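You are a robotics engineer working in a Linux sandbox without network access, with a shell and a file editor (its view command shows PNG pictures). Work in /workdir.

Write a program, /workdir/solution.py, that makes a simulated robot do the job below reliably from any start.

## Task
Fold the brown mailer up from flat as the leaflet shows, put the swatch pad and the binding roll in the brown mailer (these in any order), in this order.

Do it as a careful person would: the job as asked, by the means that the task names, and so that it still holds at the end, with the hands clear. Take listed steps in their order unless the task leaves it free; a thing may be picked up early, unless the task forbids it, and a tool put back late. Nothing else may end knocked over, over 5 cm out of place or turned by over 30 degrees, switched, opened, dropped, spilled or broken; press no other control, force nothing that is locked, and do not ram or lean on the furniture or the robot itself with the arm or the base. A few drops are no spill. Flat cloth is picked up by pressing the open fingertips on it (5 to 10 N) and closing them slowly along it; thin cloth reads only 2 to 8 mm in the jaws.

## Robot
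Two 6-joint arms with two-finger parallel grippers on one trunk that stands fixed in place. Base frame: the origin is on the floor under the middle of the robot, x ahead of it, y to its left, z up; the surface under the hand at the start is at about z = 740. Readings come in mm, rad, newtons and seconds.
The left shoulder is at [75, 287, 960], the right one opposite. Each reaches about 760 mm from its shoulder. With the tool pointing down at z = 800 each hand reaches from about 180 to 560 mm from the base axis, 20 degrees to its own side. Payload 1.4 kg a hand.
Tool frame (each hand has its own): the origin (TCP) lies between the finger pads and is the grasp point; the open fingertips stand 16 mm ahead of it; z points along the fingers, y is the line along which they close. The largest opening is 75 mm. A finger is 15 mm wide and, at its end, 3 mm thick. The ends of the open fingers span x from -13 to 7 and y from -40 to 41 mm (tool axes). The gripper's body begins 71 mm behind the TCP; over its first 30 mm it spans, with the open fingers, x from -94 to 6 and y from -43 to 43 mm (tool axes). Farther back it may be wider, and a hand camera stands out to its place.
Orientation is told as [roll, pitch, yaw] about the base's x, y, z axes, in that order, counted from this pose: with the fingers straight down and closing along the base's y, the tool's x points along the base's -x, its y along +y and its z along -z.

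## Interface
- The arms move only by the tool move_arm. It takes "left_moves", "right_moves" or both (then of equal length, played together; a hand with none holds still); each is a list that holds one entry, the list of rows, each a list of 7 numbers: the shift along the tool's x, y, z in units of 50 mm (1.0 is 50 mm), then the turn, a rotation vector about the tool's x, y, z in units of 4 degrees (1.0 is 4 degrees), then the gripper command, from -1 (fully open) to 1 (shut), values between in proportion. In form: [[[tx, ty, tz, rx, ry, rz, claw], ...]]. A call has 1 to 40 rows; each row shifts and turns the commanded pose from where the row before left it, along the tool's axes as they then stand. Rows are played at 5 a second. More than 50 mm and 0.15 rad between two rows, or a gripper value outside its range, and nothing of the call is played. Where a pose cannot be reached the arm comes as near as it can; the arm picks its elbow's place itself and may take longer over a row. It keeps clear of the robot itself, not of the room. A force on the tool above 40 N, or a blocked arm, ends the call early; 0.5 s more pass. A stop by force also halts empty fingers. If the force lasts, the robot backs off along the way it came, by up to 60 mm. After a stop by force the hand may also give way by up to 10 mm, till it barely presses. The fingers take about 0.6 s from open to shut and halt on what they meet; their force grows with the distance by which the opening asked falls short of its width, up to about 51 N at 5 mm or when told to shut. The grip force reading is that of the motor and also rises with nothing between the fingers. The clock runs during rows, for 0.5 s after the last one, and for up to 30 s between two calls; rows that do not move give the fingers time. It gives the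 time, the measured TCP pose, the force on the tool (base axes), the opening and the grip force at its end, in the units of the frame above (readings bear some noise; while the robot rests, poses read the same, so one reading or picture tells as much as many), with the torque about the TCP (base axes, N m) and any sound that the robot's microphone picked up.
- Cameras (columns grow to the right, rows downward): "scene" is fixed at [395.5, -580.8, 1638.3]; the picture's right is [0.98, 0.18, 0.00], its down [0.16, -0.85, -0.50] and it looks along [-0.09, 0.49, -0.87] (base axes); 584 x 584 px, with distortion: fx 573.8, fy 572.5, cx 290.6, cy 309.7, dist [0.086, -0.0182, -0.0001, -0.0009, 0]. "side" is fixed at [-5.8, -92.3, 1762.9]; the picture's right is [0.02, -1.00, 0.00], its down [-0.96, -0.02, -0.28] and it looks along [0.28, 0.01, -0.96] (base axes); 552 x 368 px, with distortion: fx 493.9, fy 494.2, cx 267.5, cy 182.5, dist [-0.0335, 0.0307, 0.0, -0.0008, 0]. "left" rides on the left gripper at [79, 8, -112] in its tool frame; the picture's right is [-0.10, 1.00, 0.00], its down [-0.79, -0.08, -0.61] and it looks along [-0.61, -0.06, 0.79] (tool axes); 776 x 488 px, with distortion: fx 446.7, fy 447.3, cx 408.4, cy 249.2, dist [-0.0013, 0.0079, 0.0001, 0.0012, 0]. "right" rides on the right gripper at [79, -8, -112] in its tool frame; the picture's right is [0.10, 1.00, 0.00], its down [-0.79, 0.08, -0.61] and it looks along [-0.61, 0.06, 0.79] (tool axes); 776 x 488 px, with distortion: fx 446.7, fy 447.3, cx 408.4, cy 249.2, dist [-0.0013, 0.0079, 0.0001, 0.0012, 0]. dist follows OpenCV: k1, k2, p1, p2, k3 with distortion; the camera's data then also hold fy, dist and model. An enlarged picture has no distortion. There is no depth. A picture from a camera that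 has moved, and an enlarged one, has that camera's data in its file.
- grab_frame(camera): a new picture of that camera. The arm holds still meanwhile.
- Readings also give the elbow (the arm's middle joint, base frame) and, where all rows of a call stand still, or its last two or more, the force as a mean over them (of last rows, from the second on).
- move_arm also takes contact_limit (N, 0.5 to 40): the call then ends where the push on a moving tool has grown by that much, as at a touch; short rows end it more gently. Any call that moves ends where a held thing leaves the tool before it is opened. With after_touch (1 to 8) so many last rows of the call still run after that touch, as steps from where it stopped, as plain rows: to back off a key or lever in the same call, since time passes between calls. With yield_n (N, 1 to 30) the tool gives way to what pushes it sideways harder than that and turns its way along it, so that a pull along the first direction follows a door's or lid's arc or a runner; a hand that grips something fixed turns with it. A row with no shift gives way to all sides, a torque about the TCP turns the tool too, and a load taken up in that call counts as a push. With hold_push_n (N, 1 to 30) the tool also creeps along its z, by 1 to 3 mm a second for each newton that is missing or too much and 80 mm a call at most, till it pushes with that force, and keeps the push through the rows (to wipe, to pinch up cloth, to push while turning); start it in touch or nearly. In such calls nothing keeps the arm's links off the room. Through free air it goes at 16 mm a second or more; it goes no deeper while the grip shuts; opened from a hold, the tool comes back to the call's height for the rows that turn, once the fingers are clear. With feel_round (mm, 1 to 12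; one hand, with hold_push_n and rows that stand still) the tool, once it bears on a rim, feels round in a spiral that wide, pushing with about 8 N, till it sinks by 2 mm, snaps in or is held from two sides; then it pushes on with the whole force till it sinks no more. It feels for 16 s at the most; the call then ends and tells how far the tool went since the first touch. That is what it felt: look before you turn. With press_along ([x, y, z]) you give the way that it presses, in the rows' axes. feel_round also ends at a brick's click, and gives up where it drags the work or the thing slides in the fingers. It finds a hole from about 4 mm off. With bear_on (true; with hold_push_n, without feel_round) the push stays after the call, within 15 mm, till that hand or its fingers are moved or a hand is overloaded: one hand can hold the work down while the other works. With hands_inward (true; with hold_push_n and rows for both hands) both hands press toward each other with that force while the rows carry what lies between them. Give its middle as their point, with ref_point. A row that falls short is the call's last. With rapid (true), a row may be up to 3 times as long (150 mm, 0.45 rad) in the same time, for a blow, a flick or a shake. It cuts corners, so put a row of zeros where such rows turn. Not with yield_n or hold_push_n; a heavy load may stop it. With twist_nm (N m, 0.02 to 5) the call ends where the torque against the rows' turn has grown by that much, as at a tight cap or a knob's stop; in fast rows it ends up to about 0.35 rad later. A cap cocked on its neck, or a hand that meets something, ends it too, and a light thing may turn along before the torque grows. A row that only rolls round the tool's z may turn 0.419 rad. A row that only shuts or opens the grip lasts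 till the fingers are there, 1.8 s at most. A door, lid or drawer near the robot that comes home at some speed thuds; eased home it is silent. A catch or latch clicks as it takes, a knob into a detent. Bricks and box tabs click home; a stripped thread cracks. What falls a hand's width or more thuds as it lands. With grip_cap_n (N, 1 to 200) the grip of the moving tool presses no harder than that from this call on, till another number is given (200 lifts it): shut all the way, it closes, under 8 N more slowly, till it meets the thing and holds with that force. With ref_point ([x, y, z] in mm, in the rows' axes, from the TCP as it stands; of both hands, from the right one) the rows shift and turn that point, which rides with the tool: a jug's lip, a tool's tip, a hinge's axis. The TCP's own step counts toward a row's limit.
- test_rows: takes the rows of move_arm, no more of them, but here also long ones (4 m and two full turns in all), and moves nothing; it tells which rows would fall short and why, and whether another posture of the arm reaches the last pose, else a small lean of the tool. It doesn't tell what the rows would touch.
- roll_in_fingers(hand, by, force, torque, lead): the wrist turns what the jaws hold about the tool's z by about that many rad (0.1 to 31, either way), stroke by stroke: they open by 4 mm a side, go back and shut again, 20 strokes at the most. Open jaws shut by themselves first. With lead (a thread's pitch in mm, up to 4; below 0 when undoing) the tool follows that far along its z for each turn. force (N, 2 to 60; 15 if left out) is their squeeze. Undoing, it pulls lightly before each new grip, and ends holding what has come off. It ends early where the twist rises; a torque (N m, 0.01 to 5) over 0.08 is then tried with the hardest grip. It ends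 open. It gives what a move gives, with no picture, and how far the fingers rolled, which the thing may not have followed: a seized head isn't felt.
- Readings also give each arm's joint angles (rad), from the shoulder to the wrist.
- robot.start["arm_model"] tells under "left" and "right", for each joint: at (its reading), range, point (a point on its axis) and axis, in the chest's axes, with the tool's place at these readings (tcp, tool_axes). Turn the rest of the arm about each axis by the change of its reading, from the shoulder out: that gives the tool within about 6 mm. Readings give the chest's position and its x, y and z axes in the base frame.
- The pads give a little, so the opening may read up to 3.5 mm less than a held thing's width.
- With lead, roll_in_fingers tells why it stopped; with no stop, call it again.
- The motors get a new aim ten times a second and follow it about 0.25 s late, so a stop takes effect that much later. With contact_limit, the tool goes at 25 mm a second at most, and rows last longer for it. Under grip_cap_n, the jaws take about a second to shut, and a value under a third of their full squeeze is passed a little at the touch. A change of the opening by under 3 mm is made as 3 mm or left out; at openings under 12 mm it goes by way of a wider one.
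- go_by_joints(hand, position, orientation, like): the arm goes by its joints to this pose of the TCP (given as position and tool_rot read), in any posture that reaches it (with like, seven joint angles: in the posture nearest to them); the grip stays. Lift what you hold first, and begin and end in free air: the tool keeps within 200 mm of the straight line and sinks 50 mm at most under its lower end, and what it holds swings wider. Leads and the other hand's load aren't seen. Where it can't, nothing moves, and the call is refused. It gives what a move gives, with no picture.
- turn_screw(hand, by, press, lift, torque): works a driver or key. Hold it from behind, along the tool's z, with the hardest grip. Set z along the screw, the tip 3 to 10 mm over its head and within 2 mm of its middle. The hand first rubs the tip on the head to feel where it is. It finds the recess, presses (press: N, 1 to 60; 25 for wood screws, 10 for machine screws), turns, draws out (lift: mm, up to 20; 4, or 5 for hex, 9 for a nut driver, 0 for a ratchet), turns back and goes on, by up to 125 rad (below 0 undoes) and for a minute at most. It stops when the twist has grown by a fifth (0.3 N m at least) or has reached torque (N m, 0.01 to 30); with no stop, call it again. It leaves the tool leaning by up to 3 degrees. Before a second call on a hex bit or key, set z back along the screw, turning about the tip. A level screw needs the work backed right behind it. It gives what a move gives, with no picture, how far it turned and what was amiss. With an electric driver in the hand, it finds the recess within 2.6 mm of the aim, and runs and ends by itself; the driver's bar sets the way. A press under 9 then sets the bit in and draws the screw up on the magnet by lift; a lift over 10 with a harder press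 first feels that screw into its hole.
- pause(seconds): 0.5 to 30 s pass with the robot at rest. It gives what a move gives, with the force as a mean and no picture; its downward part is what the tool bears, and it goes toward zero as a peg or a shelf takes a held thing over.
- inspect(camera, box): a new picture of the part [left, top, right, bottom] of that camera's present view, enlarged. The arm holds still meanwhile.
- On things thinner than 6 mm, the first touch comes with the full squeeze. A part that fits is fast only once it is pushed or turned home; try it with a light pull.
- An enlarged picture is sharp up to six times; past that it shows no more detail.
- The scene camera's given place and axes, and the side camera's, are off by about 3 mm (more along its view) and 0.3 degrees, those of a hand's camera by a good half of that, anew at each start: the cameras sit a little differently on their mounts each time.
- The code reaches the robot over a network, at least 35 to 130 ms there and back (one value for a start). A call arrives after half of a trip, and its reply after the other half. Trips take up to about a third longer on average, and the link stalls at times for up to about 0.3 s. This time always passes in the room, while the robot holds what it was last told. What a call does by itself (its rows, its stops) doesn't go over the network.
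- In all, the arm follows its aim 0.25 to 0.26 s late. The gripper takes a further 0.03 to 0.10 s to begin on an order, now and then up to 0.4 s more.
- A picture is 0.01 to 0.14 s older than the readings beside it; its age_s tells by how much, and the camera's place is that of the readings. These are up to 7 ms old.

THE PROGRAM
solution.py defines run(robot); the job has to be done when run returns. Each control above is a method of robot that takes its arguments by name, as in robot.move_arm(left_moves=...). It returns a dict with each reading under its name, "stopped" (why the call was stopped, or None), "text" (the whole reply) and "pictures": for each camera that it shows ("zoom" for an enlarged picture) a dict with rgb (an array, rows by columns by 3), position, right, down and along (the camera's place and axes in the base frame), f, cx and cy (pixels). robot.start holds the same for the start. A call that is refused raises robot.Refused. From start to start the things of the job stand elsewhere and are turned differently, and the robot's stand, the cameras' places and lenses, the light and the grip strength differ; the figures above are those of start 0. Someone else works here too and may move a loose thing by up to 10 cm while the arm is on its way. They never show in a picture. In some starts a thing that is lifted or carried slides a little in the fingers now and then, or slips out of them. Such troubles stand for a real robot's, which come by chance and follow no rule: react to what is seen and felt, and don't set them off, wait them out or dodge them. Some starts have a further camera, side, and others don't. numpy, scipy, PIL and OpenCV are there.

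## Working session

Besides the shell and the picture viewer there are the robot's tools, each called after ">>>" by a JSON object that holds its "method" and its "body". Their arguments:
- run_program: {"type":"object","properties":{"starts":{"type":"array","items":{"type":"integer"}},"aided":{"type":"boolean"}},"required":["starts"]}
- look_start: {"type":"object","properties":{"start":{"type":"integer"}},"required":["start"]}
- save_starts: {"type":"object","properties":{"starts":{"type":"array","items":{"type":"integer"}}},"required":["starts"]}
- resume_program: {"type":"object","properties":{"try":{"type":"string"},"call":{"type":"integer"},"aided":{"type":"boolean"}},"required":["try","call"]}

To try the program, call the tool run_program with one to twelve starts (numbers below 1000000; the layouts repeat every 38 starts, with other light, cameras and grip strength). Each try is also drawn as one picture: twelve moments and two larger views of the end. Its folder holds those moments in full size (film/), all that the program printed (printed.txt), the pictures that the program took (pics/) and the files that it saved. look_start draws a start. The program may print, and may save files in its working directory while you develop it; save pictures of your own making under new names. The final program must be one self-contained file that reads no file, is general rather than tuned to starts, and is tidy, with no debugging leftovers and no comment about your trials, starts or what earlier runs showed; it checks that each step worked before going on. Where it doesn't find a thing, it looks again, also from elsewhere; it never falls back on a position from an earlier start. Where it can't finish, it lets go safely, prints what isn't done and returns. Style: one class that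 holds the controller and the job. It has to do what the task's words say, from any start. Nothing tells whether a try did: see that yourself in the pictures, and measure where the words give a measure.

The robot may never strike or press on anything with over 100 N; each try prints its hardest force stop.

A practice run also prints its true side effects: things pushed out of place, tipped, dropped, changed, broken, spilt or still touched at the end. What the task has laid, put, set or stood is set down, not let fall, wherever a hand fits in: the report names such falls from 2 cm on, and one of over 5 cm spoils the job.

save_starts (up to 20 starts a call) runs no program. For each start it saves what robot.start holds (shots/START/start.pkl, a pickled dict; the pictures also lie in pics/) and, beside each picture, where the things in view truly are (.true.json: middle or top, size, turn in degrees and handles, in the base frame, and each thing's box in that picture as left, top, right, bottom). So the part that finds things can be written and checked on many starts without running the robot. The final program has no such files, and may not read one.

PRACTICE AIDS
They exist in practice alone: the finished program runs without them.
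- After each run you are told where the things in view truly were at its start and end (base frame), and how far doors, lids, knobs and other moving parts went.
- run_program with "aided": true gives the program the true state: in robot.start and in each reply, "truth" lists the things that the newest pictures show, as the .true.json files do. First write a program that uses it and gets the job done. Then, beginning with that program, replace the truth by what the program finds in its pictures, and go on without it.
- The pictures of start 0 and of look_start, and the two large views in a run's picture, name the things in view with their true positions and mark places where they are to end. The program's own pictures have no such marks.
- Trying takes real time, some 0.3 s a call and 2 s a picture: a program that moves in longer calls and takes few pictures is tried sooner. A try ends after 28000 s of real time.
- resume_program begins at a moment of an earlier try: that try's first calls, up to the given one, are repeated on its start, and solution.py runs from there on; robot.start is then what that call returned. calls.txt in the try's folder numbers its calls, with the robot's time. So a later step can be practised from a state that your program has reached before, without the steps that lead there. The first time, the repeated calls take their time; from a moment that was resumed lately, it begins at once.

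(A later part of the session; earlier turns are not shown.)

```bash
cd /workdir; wc -l src/*; cat b.sh; cat src/a_head.py src/a2_eye.py
```

```text
  259 src/a2_eye.py
  172 src/a_head.py
  253 src/b_arm.py
  110 src/c_see.py
  405 src/d_job.py
    4 src/exp.py
    6 src/fine.py
   96 src/harness.py
 1305 total
cat src/a_head.py src/a2_eye.py src/b_arm.py src/c_see.py src/d_job.py src/harness.py src/fine.py src/exp.py > solution.py
"""Folds the mailer up from its flat blank and packs the swatch pad and the binding roll.

Lengths are in mm, forces in N and angles in degrees, except for joint angles. Moves are
written in the mailer's frame: u toward the lid, v toward the moving hand's own side, z up.
"""
import re
from collections import namedtuple
from contextlib import suppress
from functools import lru_cache, partial

import cv2
import numpy as np
from scipy.optimize import least_squares
from scipy.spatial.transform import Rotation

HANDS = ('left', 'right')
SIDE = {'left': 1, 'right': -1}
TABLE = 740.0
CARD = 2.8
JAWS = 75.0
UP = np.array([0.0, 0.0, 1.0])
TIP = (0, 0, 16)
FINGERS_DOWN = np.diag([-1.0, 1.0, -1.0])

# The arm: link lengths, joint ranges, the motors' stiffness (N m / rad) and the joints' sag
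# beyond the motors (degrees / N m).
UPPER_ARM, FOREARM, FOREARM_KINK, WRIST = 264.0, 252.2, 0.2408, 74.0
WRIST_TO_TCP = np.array([43.8, 0.0, 166.4])
JOINT_MIN = np.array([-2.58, -1.53, 0.035, -1.535, -1.535, -2.059])
JOINT_MAX = np.array([2.58, 2.05, 3.05, 1.535, 1.535, 2.059])
STIFFNESS = np.array([300.0, 330.0, 400.0, 17.0, 15.0, 9.0])
SAG = np.array([0.07, 0.075, 0.02, 0.55, 0.7, 0.7])

# The likely size of each error of an arm: joint zeros, sag and play of the joints,
# turn and shift of the arm's foot, turn and shift of the hand's camera.
ARM_ERRORS = np.r_[[2.5] * 6, 1e-3, 0.02, 0.03, 0.2, 0.25, 0.2, [1e-3] * 3, 0.3, 0.2, 0.2,
                   1, 1, 0.4, 6, 6, 5, [0.2] * 3, 1.5, 1.5, 2]

# The places, and the tool's yaw, roll and lean, from which the hands view the flat blank.
SURVEY = (((-30, 150, 170), (0, 0, -5)), ((0, 160, 110), (0, -12, 20)),
          ((-10, 120, 100), (0, 35, 10)), ((40, 120, 120), (40, 45, -10)),
          ((0, 140, 150), (35, 10, 0)), ((10, 90, 120), (-10, 20, 35)),
          ((-10, 140, 150), (-45, 0, 5)), ((-40, 110, 100), (-80, -15, 30)),
          ((0, 130, 120), (-95, -45, 5)), ((40, 140, 110), (-90, 20, 0)),
          ((20, 170, 170), (-85, 0, -10)))

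# One waypoint: the tool point `ref` goes to `point`, and the tool pushes there with `push`.
Step = namedtuple('Step', 'point turn opening push ref speed rows',
                  defaults=(None, None, (0, 0, 0), TIP, 30, 1))
Order = namedtuple('Order', 'place turn opening')
Push = namedtuple('Push', 'force ref')
NO_PUSH = Push(np.zeros(3), np.zeros(3))
Panel = namedtuple('Panel', 'parent hinge axis corners')
View = namedtuple('View', 'position axes focal centre dist colour card table')
Edges = namedtuple('Edges', 'chosen flat pixels across')
Fit = namedtuple('Fit', 'view pose angles edges pose_doubt angle_doubt')


class Trouble(Exception):
    """A step did not work."""


def vec(*values):
    return np.array(values, float)


def spin(vector):
    """The rotation matrix of a rotation vector in degrees."""
    return cv2.Rodrigues(np.radians(np.asarray(vector, float)))[0]


def spin_of(matrix):
    return Rotation.from_matrix(matrix).as_rotvec(degrees=True)


def tool(yaw, roll=0, lean=0):
    """Fingers down, then leaned toward the camera, rolled toward the +y finger and yawed."""
    return spin((0, 0, yaw)) @ spin((-roll, 0, 0)) @ spin((0, -lean, 0)) @ FINGERS_DOWN


OVERVIEW = Step((-70, 220, 150), tool(-20, 5, 8))


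def blend(x, table):
    """Interpolates the rows of a table whose first column is x."""
    table = np.array(table, float)
    return np.array([np.interp(x, table[:, 0], column) for column in table[:, 1:].T])


def subdivide(orders):
    """The orders, with more put between them wherever one row of move_arm would be too long."""
    close = orders[:1]
    for last, order in zip(orders, orders[1:]):
        shift, swing = order.place - last.place, spin_of(last.turn.T @ order.turn)
        count = int(max(np.linalg.norm(shift) / 49, np.linalg.norm(swing) / 8.5)) + 1
        close += [Order(last.place + shift * part, last.turn @ spin(swing * part), order.opening)
                  for part in np.arange(1, count) / count] + [order]
    return close


def row_between(last, order):
    return np.r_[(order.place - last.place) @ last.turn / 50, spin_of(last.turn.T @ order.turn) / 4,
                 np.clip(1 - 2 * order.opening / JAWS, -1, 1)].round(7).tolist()


def inside(corners, points):
    """Which points lie in a convex polygon."""
    edges = np.roll(corners, -1, 0) - corners
    sides = (edges[:, 0] * (points[..., None, 1] - corners[:, 1])
             - edges[:, 1] * (points[..., None, 0] - corners[:, 0]))
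    return (sides >= 0).all(-1) | (sides <= 0).all(-1)


def mailer_panels():
    """The panels of the flat blank, each with the hinge that joins it to its parent."""
    def across(*half):
        return np.array(half + tuple((u, -v) for u, v in half[::-1]), float)

    panels = {
        'floor': Panel(None, None, None, across((-64, 103.3), (64, 103.3))),
        'front': Panel('floor', (-64, 0), (0, 1), across((-122, 101.4), (-64, 101.4))),
        'back': Panel('floor', (64, 0), (0, -1), across((64, 101.4), (122, 101.4))),
        'lid': Panel('back', (122, 0), (0, -1), across((122, 93), (247, 93))),
        'tuck': Panel('lid', (247, 0), (0, -1),
                      across((247, 88), (278, 88), (288, 85), (295.5, 77), (299, 65)))}
    ear = [(67, 100), (120, 100), (117.7, 135), (104, 161), (70, 161), (67, 157)]
    wing = [(126, 92), (129, 104), (138, 117), (155, 129.5), (178, 142), (223, 142), (240, 92)]
    for hand, s in SIDE.items():
        for name, parent, hinge, corners in (
                ('front ear', 'front', 100, [(-u, v) for u, v in ear]),
                ('back ear', 'back', 100, ear),
                ('wing', 'lid', 92, wing),
                ('outer', 'floor', 103.3,
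                 [(-65.4, 103.3), (65.4, 103.3), (65.4, 161.3), (-65.4, 161.3)]),
                ('top', f'{hand} outer', 161.3,
                 [(-65.4, 161.3), (65.4, 161.3), (62, 168), (-62, 168)]),
                ('inner', f'{hand} top', 168, [(-62, 168), (62, 168), (58.7, 225), (-58.7, 225)]),
                ('back tab', f'{hand} inner', 225,
                 [(22, 225), (47, 225), (45.5, 228), (23.5, 228)]),
                ('front tab', f'{hand} inner', 225,
                 [(-22, 225), (-47, 225), (-45.5, 228), (-23.5, 228)])):
            panels[f'{hand} {name}'] = Panel(parent, (0, s * hinge), (s, 0),
                                             np.array(corners) * (1.0, s))
    return panels


PANELS = mailer_panels()


def fold(angles):
    """Each panel's turn and shift from the flat blank, for the given crease angles."""
    frames = {'floor': (np.eye(3), np.zeros(3))}
    for name, panel in list(PANELS.items())[1:]:
        turn = spin(vec(*panel.axis, 0) * angles.get(name, 0))
        hinge = vec(*panel.hinge, CARD / 2)
        parent_turn, parent_shift = frames[panel.parent]
        frames[name] = parent_turn @ turn, parent_shift + parent_turn @ (hinge - turn @ hinge)
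    return frames


def touch(names, angles, spot, turn):
    """Where the tip is when the shut fingers bear on the panels' outside, over a flat spot."""
    back = np.arange(66.0)
    half = np.interp(back, (0, 10, 25, 45, 65), (2.5, 4, 7, 14, 22))
    finger = np.vstack([np.c_[x, y, -back] for x in (5.5 + 0 * back, -6 - back)
                        for y in (half, -half)])
    panel_turn, panel_shift = fold(angles)[names[0]]
    finger = finger @ turn.T @ panel_turn + (*spot, 0)
    over = np.any([inside(PANELS[name].corners, finger) for name in names], 0)
    return panel_turn @ (*spot, -finger[over, 2].max()) + panel_shift


def card_edges():
    """Points along every panel's rim: the panel's number, the flat point, the outward normal."""
    found = []
    for number, panel in enumerate(PANELS.values()):
        for a, b in zip(panel.corners, np.roll(panel.corners, -1, 0)):
            length = np.linalg.norm(b - a)
            normal = vec(a[1] - b[1], b[0] - a[0]) / length
            normal *= np.sign(normal @ (a - panel.corners.mean(0)))
            for along in np.arange(3, length - 2, 5):
                found.append((number, *(a + (b - a) * along / length), CARD / 2, *normal, 0))
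    found = np.array(found)
    return found[:, 0].astype(int), found[:, 1:4], found[:, 4:]


EDGE_PANEL, EDGE_POINT, EDGE_NORMAL = card_edges()


@lru_cache(64)
def stacked(angle_items):
    return [np.array(part) for part in zip(*fold(dict(angle_items)).values())]


def placed(pose, angles):
    """All panels' turns and shifts in the base frame, for a mailer at x, y and yaw."""
    turns, shifts = stacked(tuple(angles.items()))
    yaw = spin((0, 0, pose[2]))
    return yaw @ turns, shifts @ yaw.T + (pose[0], pose[1], TABLE)


def view_of(picture):
    """A picture with its camera, and with what in it has the colour of card or of the table."""
    red, green, blue = cv2.split(cv2.GaussianBlur(picture['rgb'].astype(np.float32), (0, 0), 0.8))
    chroma = (red - blue) / (red + blue + 10)
    card = (chroma > 0.1) & (green > 0.62 * red) & (green < 0.92 * red)
    table = (chroma < -0.1) & (green > 0.62 * blue)
    return View(vec(*picture['position']),
                np.array([picture['right'], picture['down'], picture['along']], float),
                vec(picture['f'], picture.get('fy', picture['f'])),
                vec(picture['cx'], picture['cy']), picture.get('dist', np.zeros(5)),
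                cv2.merge([red, green, blue]), card.astype(np.float32), table.astype(np.float32))


def project(view, points):
    """The pixels of points; those far outside the field of view get a pixel off the picture."""
    local = (points - view.position) @ view.axes.T
    flat = local[..., :2] / np.maximum(local[..., 2:], 1)
    x, y = flat[..., 0], flat[..., 1]
    k1, k2, p1, p2, k3 = view.dist
    r2 = np.minimum(x * x + y * y, 2)
    bulge = 1 + r2 * (k1 + r2 * (k2 + r2 * k3))
    bent = np.stack([x * bulge + 2 * p1 * x * y + p2 * (r2 + 2 * x * x),
                     y * bulge + 2 * p2 * x * y + p1 * (r2 + 2 * y * y)], -1)
    return np.where(r2[..., None] < 2, bent, flat) * view.focal + view.centre


def sample(image, pixels):
    """The image's values at these pixels, 0 off the picture."""
    spots = np.clip(pixels, -9, 9999).astype(np.float32).reshape(-1, 2)
    padded = np.resize(spots, (len(spots) // 1000 + 1, 1000, 2))
    values = cv2.remap(image, padded, None, cv2.INTER_LINEAR)
    return values.reshape(-1, *image.shape[2:])[:len(spots)].reshape(*pixels.shape[:-1],
                                                                    *image.shape[2:])


def first_hit(eye, points, turns, shifts):
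    """How far along the ray from the eye through each point (1 at the point) card is met."""
    nearest = np.full(len(points), np.inf)
    for panel, turn, shift in zip(PANELS.values(), turns, shifts):
        start, rays = (eye - shift) @ turn, (points - eye) @ turn
        far = (CARD / 2 - start[2]) / np.where(abs(rays[:, 2]) > 1e-9, rays[:, 2], 1e-9)
        met = (far > 0) & inside(panel.corners, start + far[:, None] * rays)
        nearest = np.where(met, np.minimum(nearest, far), nearest)
    return nearest


def outline(view, pose, angles):
    """The rim points that form the card's outline: their numbers, and their flat points."""
    turns, shifts = placed(pose, angles)
    turn, shift = turns[EDGE_PANEL], shifts[EDGE_PANEL]
    eye = np.einsum('ni,nij->nj', view.position - shift, turn) - EDGE_POINT
    rim_shows = (eye * EDGE_NORMAL).sum(1) > 0
    flat = EDGE_POINT + np.outer(np.sign(eye[:, 2]) * np.where(rim_shows, -1, 1), UP * CARD / 2)
    clear = np.all([np.isinf(first_hit(view.position, np.einsum(
        'nij,nj->ni', turn, EDGE_POINT + out * EDGE_NORMAL) + shift, turns, shifts))
        for out in (1.5, 5)], 0)
    broadside = abs(eye[:, 2]) > 0.1 * np.linalg.norm(eye, axis=1)
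    chosen = np.flatnonzero(clear & broadside)
    return chosen, flat[chosen]


def carried(pose, angles, chosen, flat):
    """Flat points of the chosen rim points' panels, in the base frame."""
    turns, shifts = placed(pose, angles)
    return np.einsum('nij,nj->ni', turns[EDGE_PANEL[chosen]], flat) + shifts[EDGE_PANEL[chosen]]


def find_edges(view, pose, angles, reach):
    """Seeks the step from card to table across the expected outline, `reach` pixels each way."""
    chosen, flat = outline(view, pose, angles)
    normals = EDGE_NORMAL[chosen]
    at, out, along = (project(view, carried(pose, angles, chosen, flat + step))
                      for step in (0, normals, np.cross(normals, UP)))
    across = (along - at)[:, ::-1] * (1, -1)
    across *= (np.sign(((out - at) * across).sum(1))
               / (np.linalg.norm(across, axis=1) + 1e-9))[:, None]
    offsets = np.arange(-reach - 3, reach + 3.1, 0.5)
    line = at[:, None] + across[:, None] * offsets[:, None]
    warmth = sample(view.colour[..., 0] - view.colour[..., 2], line)
    drop = ((warmth[:, 4:-8] - warmth[:, 8:-4]) * sample(view.card, line[:, :-12])
            * sample(view.table, line[:, 12:]))
    best = np.clip(drop.argmax(1), 1, drop.shape[1] - 2)
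    before, peak, after = (drop[np.arange(len(at)), best + k] for k in (-1, 0, 1))
    finer = np.clip((before - after) / (2 * (before - 2 * peak + after) - 1e-6), -1, 1)
    pixels = at + across * (offsets[6:-6][best] + finer / 2)[:, None]
    seen = peak > 12
    return Edges(chosen[seen], flat[seen], pixels[seen], across[seen])


def misfit(view, pose, angles, edges):
    """How many pixels each found edge lies from where this mailer would have it."""
    at = project(view, carried(pose, angles, edges.chosen, edges.flat))
    return ((at - edges.pixels) * edges.across).sum(1)


def nudged(view, change):
    """The view with its camera turned (degrees) and shifted (mm) a little."""
    return view._replace(axes=spin(change[:3]) @ view.axes, position=view.position + change[3:])


def align(view, pose, angles, camera_doubt, pose_doubt, angle_doubt, reaches):
    """Fits camera, pose and crease angles to the edges in a view, each within its doubt."""
    names = list(angle_doubt)
    doubt = np.r_[np.repeat(camera_doubt, 3), np.repeat(pose_doubt, (2, 1)),
                  list(angle_doubt.values())]

    def unpack(x):
        x = x * doubt
        return (nudged(view, x[:6]), pose + x[6:9],
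                {**angles, **{name: angles.get(name, 0) + d for name, d in zip(names, x[9:])}})

    x = np.zeros(len(doubt))
    for reach in reaches:
        edges = find_edges(*unpack(x), reach)
        for _ in range(3):
            off = misfit(*unpack(x), edges)
            slopes = np.array([misfit(*unpack(x + 0.01 * step), edges) - off
                               for step in np.eye(len(x))]) / 0.01
            weighted = slopes / (1 + (5 * off / reach) ** 2) / reach
            x = x - np.linalg.solve(weighted @ slopes.T + np.eye(len(x)), weighted @ off + x)
    good = abs(misfit(*unpack(x), edges)) < 1.5
    spread = doubt * np.sqrt(np.diag(np.linalg.inv(weighted @ slopes.T + np.eye(len(x)))))
    return Fit(*unpack(x), Edges(*(part[good] for part in edges)), spread[6:9],
               dict(zip(names, spread[9:])))


def hangs_on(name, crease):
    return name is not None and (name == crease or hangs_on(PANELS[name].parent, crease))


def silhouette(view, pose, angles):
    """Which pixels the mailer would cover, in a picture of a quarter of the size."""
    covered = np.zeros_like(view.card[::4, ::4])
    for panel, turn, shift in zip(PANELS.values(), *placed(pose, angles)):
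        pixels = project(view, panel.corners @ turn.T[:2] + CARD / 2 * turn[:, 2] + shift)
        cv2.fillConvexPoly(covered, np.int32(pixels.clip(-9999, 9999)), 1, shift=2)
    return covered


def rim_score(view, pose, angles, chosen):
    """The share of these rim points at which the picture steps from card to something else."""
    points = np.array([carried(pose, angles, chosen, EDGE_POINT[chosen] + out * EDGE_NORMAL[chosen])
                       for out in (-3.5, 3.5)])
    shown = first_hit(view.position, points[0], *placed(pose, angles)) > 0.98
    pixels = project(view, points)
    inner, outer = sample(view.colour, pixels)
    step = np.linalg.norm(inner - outer, axis=1) / (np.linalg.norm(inner + outer, axis=1) + 1)
    return np.mean(np.minimum(step / 0.1, 1) * shown * outer.any(1) * sample(view.card, pixels[0]))


def seek_angle(view, pose, angles, crease):
    """The angle of a crease that best explains the picture."""
    chosen = np.flatnonzero(np.array([hangs_on(name, crease) for name in PANELS])[EDGE_PANEL])
    tried = np.arange(-80, 140, 3.0) if 'ear' in crease else np.arange(0, 110, 1.5)
    trials = [{**angles, crease: angle} for angle in tried]
    covers = np.array([silhouette(view, pose, trial) for trial in trials])
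    changing = (covers.sum((1, 2)) - covers.min(0).sum()).max()
    scores = ((covers * (view.card - view.table)[::4, ::4]).sum((1, 2)) / max(changing, 200)
              + [rim_score(view, pose, trial, chosen) for trial in trials]
              - abs(tried - angles.get(crease, 0)) / 1000)
    return tried[scores.argmax()]


def outline_scores(view, pose, angles, turns, shifts):
    """For rigid moves of the mailer, the share of its outline that parts card from table."""
    chosen, flat = (part[::3] for part in outline(view, pose, angles))
    pairs = np.array([carried(pose, angles, chosen, flat + out * EDGE_NORMAL[chosen])
                      for out in (-9, 9)])
    sign = cv2.GaussianBlur(view.card - view.table, (0, 0), 2)
    scores = []
    for first in range(0, len(turns), 2000):
        moved = (pairs @ turns[first:first + 2000, None].swapaxes(-1, -2)
                 + shifts[first:first + 2000, None, None])
        inner, outer = sample(sign, project(view, moved)).swapaxes(0, 1)
        scores.append((np.minimum(inner, -outer) + (inner - outer) / 4).mean(1) / 1.5)
    return np.concatenate(scores)


def lattice(*spans):
    """All combinations of values, each from minus to plus its span in the given steps."""
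    axes = [np.arange(-(span // step), span // step + 1) * step for span, step in spans]
    return np.stack(np.meshgrid(*axes), -1).reshape(-1, len(spans)).astype(float)


def seek_mailer(view, pose, angles, far, turned):
    """The best pose of the mailer within that far and that many degrees, with its score."""
    for moves in (lattice((far, 14), (far, 14), (turned, 5)), lattice((9, 3), (9, 3), (3, 1))):
        turns = Rotation.from_euler('z', moves[:, 2:], degrees=True).as_matrix()
        centre = vec(pose[0], pose[1], 0)
        scores = outline_scores(view, pose, angles, turns,
                                centre - turns @ centre + moves * (1, 1, 0))
        pose = pose + moves[scores.argmax()]
    return pose, scores.max()


def seek_camera(view, pose):
    """The view with its camera turned so that it best shows the flat blank at this pose."""
    for moves in (lattice((7.5, 1.5), (7.5, 1.5), (6, 3)), lattice((1, 0.5), (1, 0.5), (2, 1))):
        turns = view.axes.T @ Rotation.from_rotvec(moves, degrees=True).as_matrix() @ view.axes
        scores = outline_scores(view, pose, {}, turns, view.position - turns @ view.position)
        view = view._replace(axes=view.axes @ turns[scores.argmax()])
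    return view


def agreement(view, pose, angles):
    """The share of the expected outline that the picture bears out, where it can tell."""
    chosen, flat = outline(view, pose, angles)
    inner, outer = (project(view, carried(pose, angles, chosen, flat + out * EDGE_NORMAL[chosen]))
                    for out in (-6, 6))
    right = (sample(view.card, inner) * sample(view.table, outer)).sum()
    wrong = np.maximum(sample(view.table, inner),
                       sample(view.card, inner) * sample(view.card, outer)).sum()
    return (right + 8) / (right + wrong + 8)


def read_mailer(view, pose, angles, creases):
    """Fits the mailer's pose and crease angles to a view; these creases may lie anywhere."""
    loose = {name: 3 for name, angle in angles.items() if angle}
    fit = align(view, pose, angles, (0.25, 1), (4, 1.5), {**loose, **dict.fromkeys(creases, 8)},
                (16, 8, 4))
    if len(fit.edges.chosen) > 25:
        pose = fit.pose
    for crease in creases:
        angles = {**angles, crease: seek_angle(view, pose, angles, crease)}
    if not creases:
        return fit
    return align(view, pose, angles, (0.25, 1), (3, 1), {**loose, **dict.fromkeys(creases, 4)},
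                 (8, 4))
```

```bash
cd /workdir; cat src/b_arm.py
```

```text
class MailerJob:
    """The controller of both arms and the job that they do."""

    def __init__(self, robot):
        self.robot = robot
        self.reading = robot.start
        self.errors = {hand: np.zeros(len(ARM_ERRORS)) for hand in HANDS}
        self.order, self.aim, self.push, self.mount = {}, {}, {}, {}
        self.opening = {hand: JAWS for hand in HANDS}
        self.pose = np.zeros(3)
        self.angles = {}
        self.clicks = 0
        for hand in HANDS:
            self.take_stock(hand)
            view, (place, turn) = view_of(robot.start['pictures'][hand]), self.read_pose(hand)
            self.mount[hand] = (view.position - place) @ turn, view.axes @ turn

    # ---- Kinematics

    @staticmethod
    def shoulder(hand):
        return vec(60, 300 * SIDE[hand], 960)

    def forward(self, hand, q):
        """The TCP's place and turn, and a point on each joint's axis with that axis."""
        heading = spin((0, 0, np.degrees(q[0])))
        out, across = heading[:, 0], heading[:, 1]
        shoulder = self.shoulder(hand) + 20 * out
        elbow = shoulder + UPPER_ARM * (np.sin(q[1]) * out + np.cos(q[1]) * UP)
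        bend = q[1] + q[2] - FOREARM_KINK
        wrist = elbow + FOREARM * (np.sin(bend) * out + np.cos(bend) * UP)
        pitched = heading @ spin((0, np.degrees(q[1:4].sum()) - 90, 0))
        flange = wrist + WRIST * pitched[:, 0]
        turn = (pitched @ spin((0, 0, np.degrees(q[4]))) @ spin((-np.degrees(q[5]), 0, 0))
                @ spin((0, 90, 0)))
        points = np.array([self.shoulder(hand), shoulder, elbow, wrist, flange, flange])
        axes = np.array([UP, across, across, across, pitched[:, 2], -turn[:, 2]])
        return flange + turn @ WRIST_TO_TCP, turn, points, axes

    def inverse(self, hand, place, turn):
        """The joint angles of a pose, and how far (mm) it lies inside the arm's reach."""
        flange = place - turn @ WRIST_TO_TCP - self.shoulder(hand)
        heading = np.arctan2(flange[1], flange[0])
        out = vec(np.cos(heading), np.sin(heading), 0)
        across = vec(-out[1], out[0], 0)
        pitch = np.arctan2(-turn[2, 2], turn[:, 2] @ out)
        ahead = np.cos(pitch) * out - np.sin(pitch) * UP
        above = np.sin(pitch) * out + np.cos(pitch) * UP
        wrist = flange - WRIST * ahead - 20 * out
        span = np.linalg.norm(wrist)
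        bend = np.arccos(np.clip((span ** 2 - UPPER_ARM ** 2 - FOREARM ** 2)
                                 / (2 * UPPER_ARM * FOREARM), -1, 1))
        lift = (np.arctan2(wrist @ out, wrist[2])
                - np.arctan2(FOREARM * np.sin(bend), UPPER_ARM + FOREARM * np.cos(bend)))
        elbow = bend + FOREARM_KINK
        q = vec(heading, lift, elbow, pitch - lift - elbow + np.pi / 2,
                np.arcsin(np.clip(turn[:, 2] @ across, -1, 1)),
                np.arctan2(-turn[:, 1] @ above, -turn[:, 0] @ above))
        room = 200 * np.minimum(q - JOINT_MIN, JOINT_MAX - q).min()
        return q, min(room, UPPER_ARM + FOREARM - span)

    def posture(self, hand, place, turn, push=NO_PUSH):
        """A pose's joint angles, and the joints' torques from the arm's weight and from a push."""
        q = self.inverse(hand, place, turn)[0]
        _, _, points, axes = self.forward(hand, q)

        def torques(at, force):
            return (np.cross(at - points, force) * axes).sum(1) / 1000

        weight = sum(torques(centre, -9.81 * mass * UP) * (np.arange(6) < joints)
                     for centre, mass, joints in ((points[2], 1.0, 2), (points[3], 0.8, 3),
                                                  (points[4], 0.4, 4),
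                                                  (place + turn @ (-44, 0, -120), 1.0, 6)))
        return q, weight, torques(place + turn @ push.ref, push.force)

    def corrected(self, hand, posture, errors):
        """Where the tool truly is when the motors read this posture."""
        q, weight, effort = posture
        load = weight - effort
        off = errors[:6] + (SAG + errors[6:12]) * load + errors[12:18] * np.tanh(load / 0.05)
        place, turn, _, _ = self.forward(hand, q + np.radians(off))
        foot, tilt = self.shoulder(hand), spin(errors[18:21])
        return foot + tilt @ (place - foot) + errors[21:24], tilt @ turn

    def order_for(self, hand, place, turn, push):
        """The pose to order so that the soft arm truly gets there and pushes with that force."""
        order_place, order_turn = place, turn
        for _ in range(3):
            posture = self.posture(hand, order_place, order_turn, push)
            got_place, got_turn = self.corrected(hand, posture, self.errors[hand])
            order_place = order_place + place - got_place
            order_turn = turn @ got_turn.T @ order_turn
        q, room = self.inverse(hand, order_place, order_turn)
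        if room < 0:
            raise Trouble(f'the {hand} hand cannot reach {place.round()}')
        return self.forward(hand, np.clip(q + posture[2] / STIFFNESS, JOINT_MIN, JOINT_MAX))[:2]

    # ---- Readings

    def read_pose(self, hand):
        turn = Rotation.from_euler('xyz', self.reading[f'{hand}_tool_rot']).as_matrix()
        return vec(*self.reading[f'{hand}_position']), turn @ FINGERS_DOWN

    def true_pose(self, hand):
        return self.corrected(hand, self.posture(hand, *self.read_pose(hand), self.push[hand]),
                              self.errors[hand])

    def take_stock(self, hand):
        """Plans the hand's next move from where it stands now."""
        self.push[hand] = NO_PUSH
        self.order[hand] = Order(*self.read_pose(hand), self.opening[hand])
        self.aim[hand] = self.true_pose(hand)

    def frame(self, hand, pose=None):
        """The origin and axes of the mailer's frame, and the mirror for this hand's side."""
        x, y, yaw = self.pose if pose is None else pose
        mirror = np.diag([1.0, SIDE[hand], 1.0])
        return vec(x, y, TABLE), spin((0, 0, yaw)) @ mirror, mirror

    def tip(self, hand, ref=TIP):
        """Where a point of the tool is in the mailer's frame."""
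        origin, axes, mirror = self.frame(hand)
        place, turn = self.true_pose(hand)
        return (place + turn @ mirror @ ref - origin) @ axes

    def width(self, hand):
        return self.reading[f'{hand}_grip_width']

    # ---- Moves

    def target(self, hand, step, pose=None):
        """The TCP's place and turn in the base frame at a step."""
        origin, axes, mirror = self.frame(hand, pose)
        turn = self.aim[hand][1] if step.turn is None else axes @ step.turn @ mirror
        return origin + axes @ step.point - turn @ mirror @ step.ref, turn

    def room(self, hand, steps, pose=None):
        """How far (mm) the worst of these steps lies inside the arm's reach."""
        return min(self.inverse(hand, *self.target(hand, step, pose))[1] for step in steps)

    def row(self, hand, place, turn, opening, push=NO_PUSH):
        """Takes this as the hand's new aim, and gives the order that leads there."""
        order = Order(*self.order_for(hand, place, turn, push), opening)
        self.aim[hand], self.opening[hand], self.push[hand] = (place, turn), opening, push
        return order

    def straight(self, hand, steps):
        """The orders that go through the steps on straight lines."""
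        _, axes, mirror = self.frame(hand)
        rows = []
        for step in steps:
            ref = mirror @ step.ref
            (place, turn), opening, push = self.aim[hand], self.opening[hand], self.push[hand].force
            goal_place, goal_turn = self.target(hand, step)
            start = place + turn @ ref
            shift, swing = goal_place + goal_turn @ ref - start, spin_of(turn.T @ goal_turn)
            spread = 0 if step.opening is None else step.opening - opening
            extra = axes @ step.push - push
            count = int(np.ceil(max(step.rows, np.linalg.norm(shift) / step.speed,
                                    np.linalg.norm(swing) / 7, np.linalg.norm(extra) / 8)))
            for part in np.arange(1, count + 1) / count:
                now = turn @ spin(swing * part)
                rows.append(self.row(hand, start + shift * part - now @ ref, now,
                                     opening + spread * part, Push(push + extra * part, ref)))
        return rows

    def play(self, orders, carrying=False, **options):
        """Plays each hand's orders, and takes them up again where a mere brush has ended them."""
        moving = list(orders)
        for _ in range(8):
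            stop, orders = self.send(orders, options)
            if not stop:
                return
            meant = {hand: orders.get(hand) or [self.order[hand]] for hand in HANDS}
            for hand in HANDS:
                self.order[hand] = Order(*self.read_pose(hand), self.order[hand].opening)
            if carrying or 'held thing' not in stop:
                break
            self.note('brush')
            orders = {hand: some[:1] + some for hand, some in meant.items()}
        for hand in HANDS:
            if hand in moving:
                self.take_stock(hand)
            else:
                self.send({hand: meant[hand][-1:] * 3}, {})
        raise Trouble(f'a move ended early ({stop})')

    def send(self, orders, options):
        """Calls move_arm; if it stops, tells why and which orders are left."""
        rows = {hand: subdivide([self.order[hand], *some]) for hand, some in orders.items()}
        count = max(map(len, rows.values()))
        rows = {hand: some + some[-1:] * (count - len(some)) for hand, some in rows.items()}
        for first in range(0, count - 1, 40):
            self.reading = self.robot.move_arm(**options, **{
                f'{hand}_moves': [list(map(row_between, some[first:first + 40], some[first + 1:]))]
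                for hand, some in rows.items()})
            self.clicks += self.reading['text'].count('click')
            stop = self.reading['stopped'] or ''.join(key for key in self.reading if 'reach' in key)
            if stop:
                reached = first + int((re.findall(r'row (\d+)', stop) or [1])[0])
                return stop, {hand: some[reached:] for hand, some in rows.items()}
        self.order.update({hand: some[-1] for hand, some in rows.items()})
        return None, {}

    def move(self, hand, *steps, **options):
        self.play({hand: self.straight(hand, steps)}, **options)

    def grip(self, hand, opening, **options):
        """Opens or shuts the fingers in one go, with the arm held still."""
        self.opening[hand] = opening
        self.play({hand: [self.order[hand]._replace(opening=opening)] * 4}, **options)

    def land(self, hand, step, **options):
        """Lowers the tool onto what lies at a step, and tells how much higher it was met."""
        self.move(hand, step._replace(point=step.point + 9 * UP),
                  step._replace(push=-3 * UP, speed=2.5), step._replace(push=-3 * UP), **options)
        return self.tip(hand, step.ref)[2] - step.point[2]

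    def lack(self, hand, step):
        """The further push that would bring the soft arm to this step's point."""
        _, axes, mirror = self.frame(hand)
        place, turn, points, hinges = self.forward(hand, self.inverse(hand, *self.aim[hand])[0])
        levers = np.cross(hinges, place + turn @ mirror @ step.ref - points) @ axes
        give = levers.T * (1 / STIFFNESS + np.radians(SAG)) @ levers / 1000
        return np.linalg.solve(give + 0.2 * np.eye(3), step.point - self.tip(hand, step.ref))

    def follow(self, hand, *legs):
        """Moves leg by leg against the card's spring, and adds the push that has been lacking."""
        extra = np.zeros(3)
        for leg in legs:
            self.move(hand, *(step._replace(push=step.push + extra) for step in leg))
            self.note(f'leg {leg[-1].point.round()} {(leg[-1].push + extra).round()}')
            extra += np.clip(0.75 * self.lack(hand, leg[-1]), -5, 5)
            extra *= 16 / max(np.linalg.norm(extra), 16)

    def swing(self, hand, step):
        """The orders that turn the joints evenly to a step, through free air."""
        start = self.inverse(hand, *self.aim[hand])[0]
        goal = self.inverse(hand, *self.target(hand, step))[0]
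        path = [self.forward(hand, q)[:2] for q in np.linspace(start, goal, 9)]
        length = sum(max(np.linalg.norm(b[0] - a[0]) / 42,
                         np.linalg.norm(spin_of(a[1].T @ b[1])) / 7.5)
                     for a, b in zip(path, path[1:]))
        opening = self.opening[hand] if step.opening is None else step.opening
        return [self.row(hand, *self.forward(hand, q)[:2], opening)
                for q in np.linspace(start, goal, int(length) + 2)[1:]]

    def travel(self, hand, *steps):
        self.play({hand: [row for step in steps for row in self.swing(hand, step)]})

    def wait(self, seconds):
        self.reading = self.robot.pause(seconds=seconds)
```

```bash
cd /workdir; cat src/c_see.py; cat src/harness.py src/fine.py src/exp.py
```

```text
    # ---- Seeing

    def picture(self, camera):
        return self.robot.grab_frame(camera=camera)['pictures'][camera]

    def shoot(self, hand):
        """The arm's posture, and a picture of the hand's camera placed in the tool's frame."""
        view = view_of(self.picture(hand))
        position, axes = self.mount[hand]
        turn = view.axes.T @ axes
        return (self.posture(hand, view.position - turn @ position, turn, self.push[hand]),
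                view._replace(position=position, axes=axes))

    def sight(self, hand, shot, errors=None):
        """The view of a shot, from where the camera truly was."""
        errors = self.errors[hand] if errors is None else errors
        place, turn = self.corrected(hand, shot[0], errors)
        mount = nudged(shot[1], errors[24:])
        return mount._replace(position=place + turn @ mount.position, axes=mount.axes @ turn.T)

    def within_reach(self, hand, step):
        """The step, drawn lower or toward the hand's shoulder as far as its reach asks."""
        origin, axes, _ = self.frame(hand)
        home = ((self.shoulder(hand) + (150, 0, 0) - origin) @ axes - step.point) * (1, 1, 0)
        for back in np.arange(0, 1, 0.05):
            for height in (step.point[2], min(step.point[2], 130)):
                nearer = step._replace(point=vec(*step.point[:2], height) + back * home)
                if self.room(hand, [nearer]) > 20:
                    return nearer
        raise Trouble(f'the {hand} hand cannot get above the mailer')

    def find_blank(self):
        """The blank's rough pose: from the fixed cameras if they show it, else from the hands."""
        def best_of(pictures):
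            return max((seek_mailer(view_of(picture), vec(360, 100, 0), {}, 230, 60)
                        for picture in pictures), key=lambda found: found[1])

        pose, score = best_of(picture for name, picture in self.robot.start['pictures'].items()
                              if name not in HANDS)
        for v in (260, 120):
            if score > 0.25:
                break
            self.pose = vec(360, 0, 0)
            self.play({hand: self.swing(hand, Step((-60, v, 230), tool(-35))) for hand in HANDS})
            pose, score = best_of(map(self.picture, ('scene', *HANDS)))
        if score < 0.15:
            raise Trouble('the flat mailer is not to be seen')
        return pose

    def survey(self):
        """Views the blank from many postures, to learn its pose and both arms' errors."""
        blank = self.find_blank()
        self.pose = vec(max(blank[0], 380), blank[1], np.clip(blank[2], 5, 15))
        shots = []
        for point, turn in SURVEY:
            step = Step(point, tool(*turn))
            self.play({hand: self.swing(hand, self.within_reach(hand, step)) for hand in HANDS})
            shots += [(hand, self.shoot(hand)) for hand in HANDS]
        fits = [align(seek_camera(self.sight(hand, shot), blank), blank, {}, (3, 15), (0, 0), {},
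                      (20, 12, 6, 3)) for hand, shot in shots]
        blank = self.calibrate(blank, shots, [fit.edges for fit in fits])
        edges = [find_edges(self.sight(hand, shot), blank, {}, 5) for hand, shot in shots]
        self.pose = self.calibrate(blank, shots, edges)
        return [self.sight(hand, shot) for hand, shot in shots]

    def calibrate(self, blank, shots, edges):
        """Fits both arms' errors and the blank's pose to the edges found in the shots."""
        used = [(hand, shot, found) for (hand, shot), found in zip(shots, edges)
                if len(found.chosen) > 50]
        if min(sum(hand == each for each, _, _ in used) for hand in HANDS) < 5:
            raise Trouble('the hands do not see enough of the blank')
        doubt = np.r_[20, 20, 3, ARM_ERRORS, ARM_ERRORS]

        def unpack(x):
            return blank + (x * doubt)[:3], dict(zip(HANDS, np.split((x * doubt)[3:], 2)))

        def misses(x):
            pose, errors = unpack(x)
            return 0.3 * np.concatenate([x] + [
                misfit(self.sight(hand, shot, errors[hand]), pose, {}, found)
                for hand, shot, found in used])

        start = np.r_[0, 0, 0, self.errors['left'], self.errors['right']] / doubt
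        result = least_squares(misses, start, loss='soft_l1', f_scale=0.3, max_nfev=15)
        if np.median(abs(result.fun[len(doubt):])) > 0.3 * 2.5:
            raise Trouble('the pictures of the blank do not agree')
        pose, self.errors = unpack(result.x)
        for hand in HANDS:
            self.aim[hand] = self.true_pose(hand)
        return pose

    def look(self, hand, *creases, locate=True, far=0):
        """Brings these creases' angles, and the mailer's pose, up to date from a new picture."""
        view = self.sight(hand, self.shoot(hand))
        fit = read_mailer(view, self.pose, self.angles, creases)
        agreed = agreement(*fit[:3])
        if locate and agreed < 0.6:
            pose = seek_mailer(view, self.pose, self.angles, max(far, 30), 30)[0]
            other = read_mailer(view, pose, self.angles, creases)
            if agreement(*other[:3]) > max(agreed + 0.2, 0.7):
                fit = other
            if not far and np.linalg.norm(fit.pose - self.pose) > 15:
                raise Trouble('the mailer has moved')
        self.angles.update({crease: fit.angles[crease] for crease in creases})
        if locate and len(fit.edges.chosen) > 25:
            self.pose = fit.pose
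            self.angles.update({wall: fit.angles[wall] for wall in ('front', 'back')
                                if fit.angle_doubt.get(wall, 9) < 1.5})
        return fit

import pickle, glob, builtins, time, traceback, os
np.set_printoptions(precision=1,suppress=True,linewidth=200)
def print(*a):
    with open('notes.txt','a') as f: builtins.print(*a,file=f)
TN={'tuck flap':'tuck','front wall':'front','back wall':'back','lid':'lid'}
for _s in HANDS:
    for _n,_k in [('outer wall','outer'),('wall top','top'),('inner wall','inner'),('front ear','front ear'),('back ear','back ear'),('lid wing','wing')]: TN[f'{_s} {_n}']=f'{_s} {_k}'
MID={'floor':(0,0),'back':(92.9,0),'front':(-92.9,0),'lid':(184.3,0)}
for _s,_k in SIDE.items(): MID.update({_s+' back ear':(91.8,128.4*_k),_s+' front ear':(-91.8,128.4*_k),_s+' inner':(0,196.4*_k),_s+' outer':(0,132.4*_k),_s+' top':(0,164.8*_k),_s+' wing':(186.1,113.4*_k)})
def short(n): return n if ' ' not in n else n[0].upper()+''.join(w[0] for w in n.split()[1:])
def truth_of(truth):
    C={};an={}
    for t in truth or []:
        if t['name'].startswith('brown') and 'centre' in t:
            n=TN.get(t['name'][13:],'floor');C[n]=t['centre']
            if 'now' in t: an[n]=t['now']
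            if n=='floor': fl=t
    return C,an
def plain(x):
    if hasattr(x,'_fields'): return {'__nt':type(x).__name__,'v':[plain(a) for a in x]}
    if isinstance(x,dict): return {k:plain(v) for k,v in x.items()}
    if isinstance(x,(list,tuple)): return type(x)(plain(v) for v in x)
    return x.copy() if isinstance(x,np.ndarray) else x
def unplain(x):
    if isinstance(x,dict): return globals()[x['__nt']](*map(unplain,x['v'])) if '__nt' in x else {k:unplain(v) for k,v in x.items()}
    if isinstance(x,(list,tuple)): return type(x)(unplain(v) for v in x)
    return x
class Spy:
    def __init__(s,robot): s.r=robot;s.start=robot.start;s.angles={};s.C={};s.T={};s.feed(robot.start)
    def feed(s,r):
        if r.get('truth'):
            s.C,an=truth_of(r['truth']);s.angles.update(an);s.T.update({t['name']:t for t in r['truth']})
        return r
    def pose(s):
        F=fold(s.angles);ks=[k for k in MID if k in s.C and abs((F[k][0]@vec(*MID[k],1.4)+F[k][1])[2]+740-s.C[k][2])<2.5]
        if len(ks)<3: return None
        a=np.array([(F[k][0]@vec(*MID[k],1.4)+F[k][1])[:2] for k in ks]);b=np.array([s.C[k][:2] for k in ks]);a0,b0=a-a.mean(0),b-b.mean(0)
        y=np.degrees(np.arctan2((a0[:,0]*b0[:,1]-a0[:,1]*b0[:,0]).sum(),(a0*b0).sum()))
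        return np.r_[b.mean(0)-spin((0,0,y))[:2,:2]@a.mean(0),y]
    def __getattr__(s,n):
        f=getattr(s.r,n);return (lambda **k:s.feed(f(**k))) if callable(f) else f
class Dev(MailerJob):
    gauge=None;use_truth=False
    def __init__(s,robot):
        if robot.start['clock']>0: robot.start={**robot.start,**robot.pause(seconds=.5),'pictures':pickle.load(open('/workdir/shots/0/start.pkl','rb'))['pictures']}
        super().__init__(Spy(robot));s.log=[];s.states={};s.hand='left';s.seen={}
    KEEP=('stages','lastpic','robot','reading','log','states','seen')
    def checkpoint(s,i):
        s.states[i]=dict({k:plain(v) for k,v in s.__dict__.items() if k not in s.KEEP and not callable(v)},_spy=(dict(s.robot.angles),dict(s.robot.T)),_clock=s.reading['clock'],_pos=[s.read_pose(h)[0] for h in HANDS])
        pickle.dump(s.states,open('states.pkl','wb'));print(f'== stage {i} at {s.reading["clock"]:.1f}')
    def restore(s,t0):
        for f in sorted(glob.glob('/workdir/runs/*/states.pkl'))[::-1]:
            S=pickle.load(open(f,'rb'))
            for i,d in sorted(S.items())[::-1]:
                if abs(d['_clock']-t0)<2.5 and sum(np.linalg.norm(p-s.read_pose(h)[0]) for p,h in zip(d['_pos'],HANDS))<3:
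                    s.__dict__.update({k:unplain(v) for k,v in d.items() if k[0]!='_' and k!='use_truth'});s.robot.angles={**d['_spy'][0],**s.robot.angles};s.robot.T={**d['_spy'][1],**s.robot.T}
                    s.order={h:Order(*o[:2],s.opening[h]) for h,o in s.order.items()};s.states={k:v for k,v in S.items() if k<i};print('resumed',f,i);return i
        raise SystemExit('no state')
    def picture(s,c):
        s.lastpic=super().picture(c);return s.lastpic
    def shoot(s,hand):
        shot=super().shoot(hand);p=s.lastpic;v=s.sight(hand,shot)
        s.log.append(dict(cam=hand,pic=p,tag=f"{s.reading['clock']:.0f}",posture=shot[0],mount=shot[1][:2],view=v[:2],pose=s.pose.copy(),angles=dict(s.angles),tpose=s.tpose(),tangles=dict(s.robot.angles),T=dict(s.robot.T),clock=s.reading['clock'],reading={k:v for k,v in s.reading.items() if k not in('pictures','text','truth')}))
        return shot
    def tpose(s):
        t=s.robot.pose()
        return t if t is None or s.gauge is None else t+s.gauge
    def play(s,rows,**k):
        s.hand=list(rows)[0];super().play(rows,**k)
    def survey(s):
        t=time.process_time();r=super().survey();tp=s.robot.pose()
        if tp is not None: s.gauge=s.pose-tp
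        print('survey',s.pose,'gauge',s.gauge,'cpu',round(time.process_time()-t));return r
    def note(s,text):
        h=s.hand;_,ax,_=s.frame(h);an=s.robot.angles;tp=s.tpose()
        ch=' '.join(f'{short(k)}={v:.0f}' for k,v in an.items() if abs(v-s.seen.get(k,0))>=1.5);s.seen.update({k:v for k,v in an.items() if abs(v-s.seen.get(k,0))>=1.5})
        mv='' if tp is None or np.abs((tp-s.pose)/(2.5,2.5,1)).max()<1 else f'M{np.r_[(tp-s.pose)[:2]@spin((0,0,tp[2]))[:2,:2],tp[2]-s.pose[2]].round().astype(int)}'
        if s.robot.C.get('floor',(0,0,0))[2]>743: mv+=f" UP{s.robot.C['floor'][2]-741:.0f}"
        err=(s.true_pose(h)[0]+s.true_pose(h)[1]@TIP-s.aim[h][0]-s.aim[h][1]@TIP)@ax
        f=lambda a:','.join(f'{x:.0f}' for x in a)
        print(f"[{s.reading['clock']:.0f}] {text}: {h[0]}({f(s.tip(h))}) e({f(err)}) F({f(vec(*s.reading[h+'_wrist_force'])@ax)}) g{s.width(h):.0f}/{s.reading[h+'_finger_force']:.0f} {ch} {mv} {'CLICK'*s.reading['text'].count('click')}".replace('-0,','0,').replace('-0)','0)'))
    def look(s,hand,*creases,**k):
        f=super().look(hand,*creases,**k);s.hand=hand;s.log[-1].update(creases=creases,k=k);tp=s.tpose()
        s.note(f"look{len(s.log)-1} n{len(f.edges.chosen)} a{agreement(*f[:3]):.2f} "+' '.join(f'{short(c)}:{s.angles[c]:.0f}/{s.robot.angles.get(c,0):.0f}' for c in creases))
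        return f
def run(robot):
    t0=robot.start['clock'];j=Dev(robot);first=j.restore(t0) if t0>0 else 0
    try:
        setup(j)
        for i,st in enumerate(j.stages()):
            if first<=i<=LAST: j.checkpoint(i);st()
        j.checkpoint(min(LAST+1,i+1))
    except Exception as e:
        tb=traceback.extract_tb(e.__traceback__);print('EXC',type(e).__name__,str(e)[:200],[f'{t.name}:{t.lineno}' for t in tb[1:]][:6])
        for j.hand in HANDS: j.note('end')
    pickle.dump(plain(j.log),open('log.pkl','wb'))
def use_fine(j):
    def fine(t):
        a=j.robot.angles;h=j.hand;_,ax,m=j.frame(h);R=ax.T@j.true_pose(h)[1]@m
        f=lambda a:','.join(f'{x:.0f}' for x in a)
        print(f"{t}({f(j.tip(h))})r{np.degrees(np.arcsin(-R[1,2])):.0f} F({f(vec(*j.reading[h+'_wrist_force'])@ax)}) g{j.width(h):.0f}/{j.reading[h+'_finger_force']:.0f} "+' '.join(f'{c}{a.get(k,0):.0f}' for c,k in zip(('o','t','i','fe','be','F','B'),(h+' outer',h+' top',h+' inner',h+' front ear',h+' back ear','front','back'))),'CLICK'*j.reading['text'].count('click'))
    j.note=fine
LAST=10
TRIES=1
def setup(j):
    use_fine(j)
```

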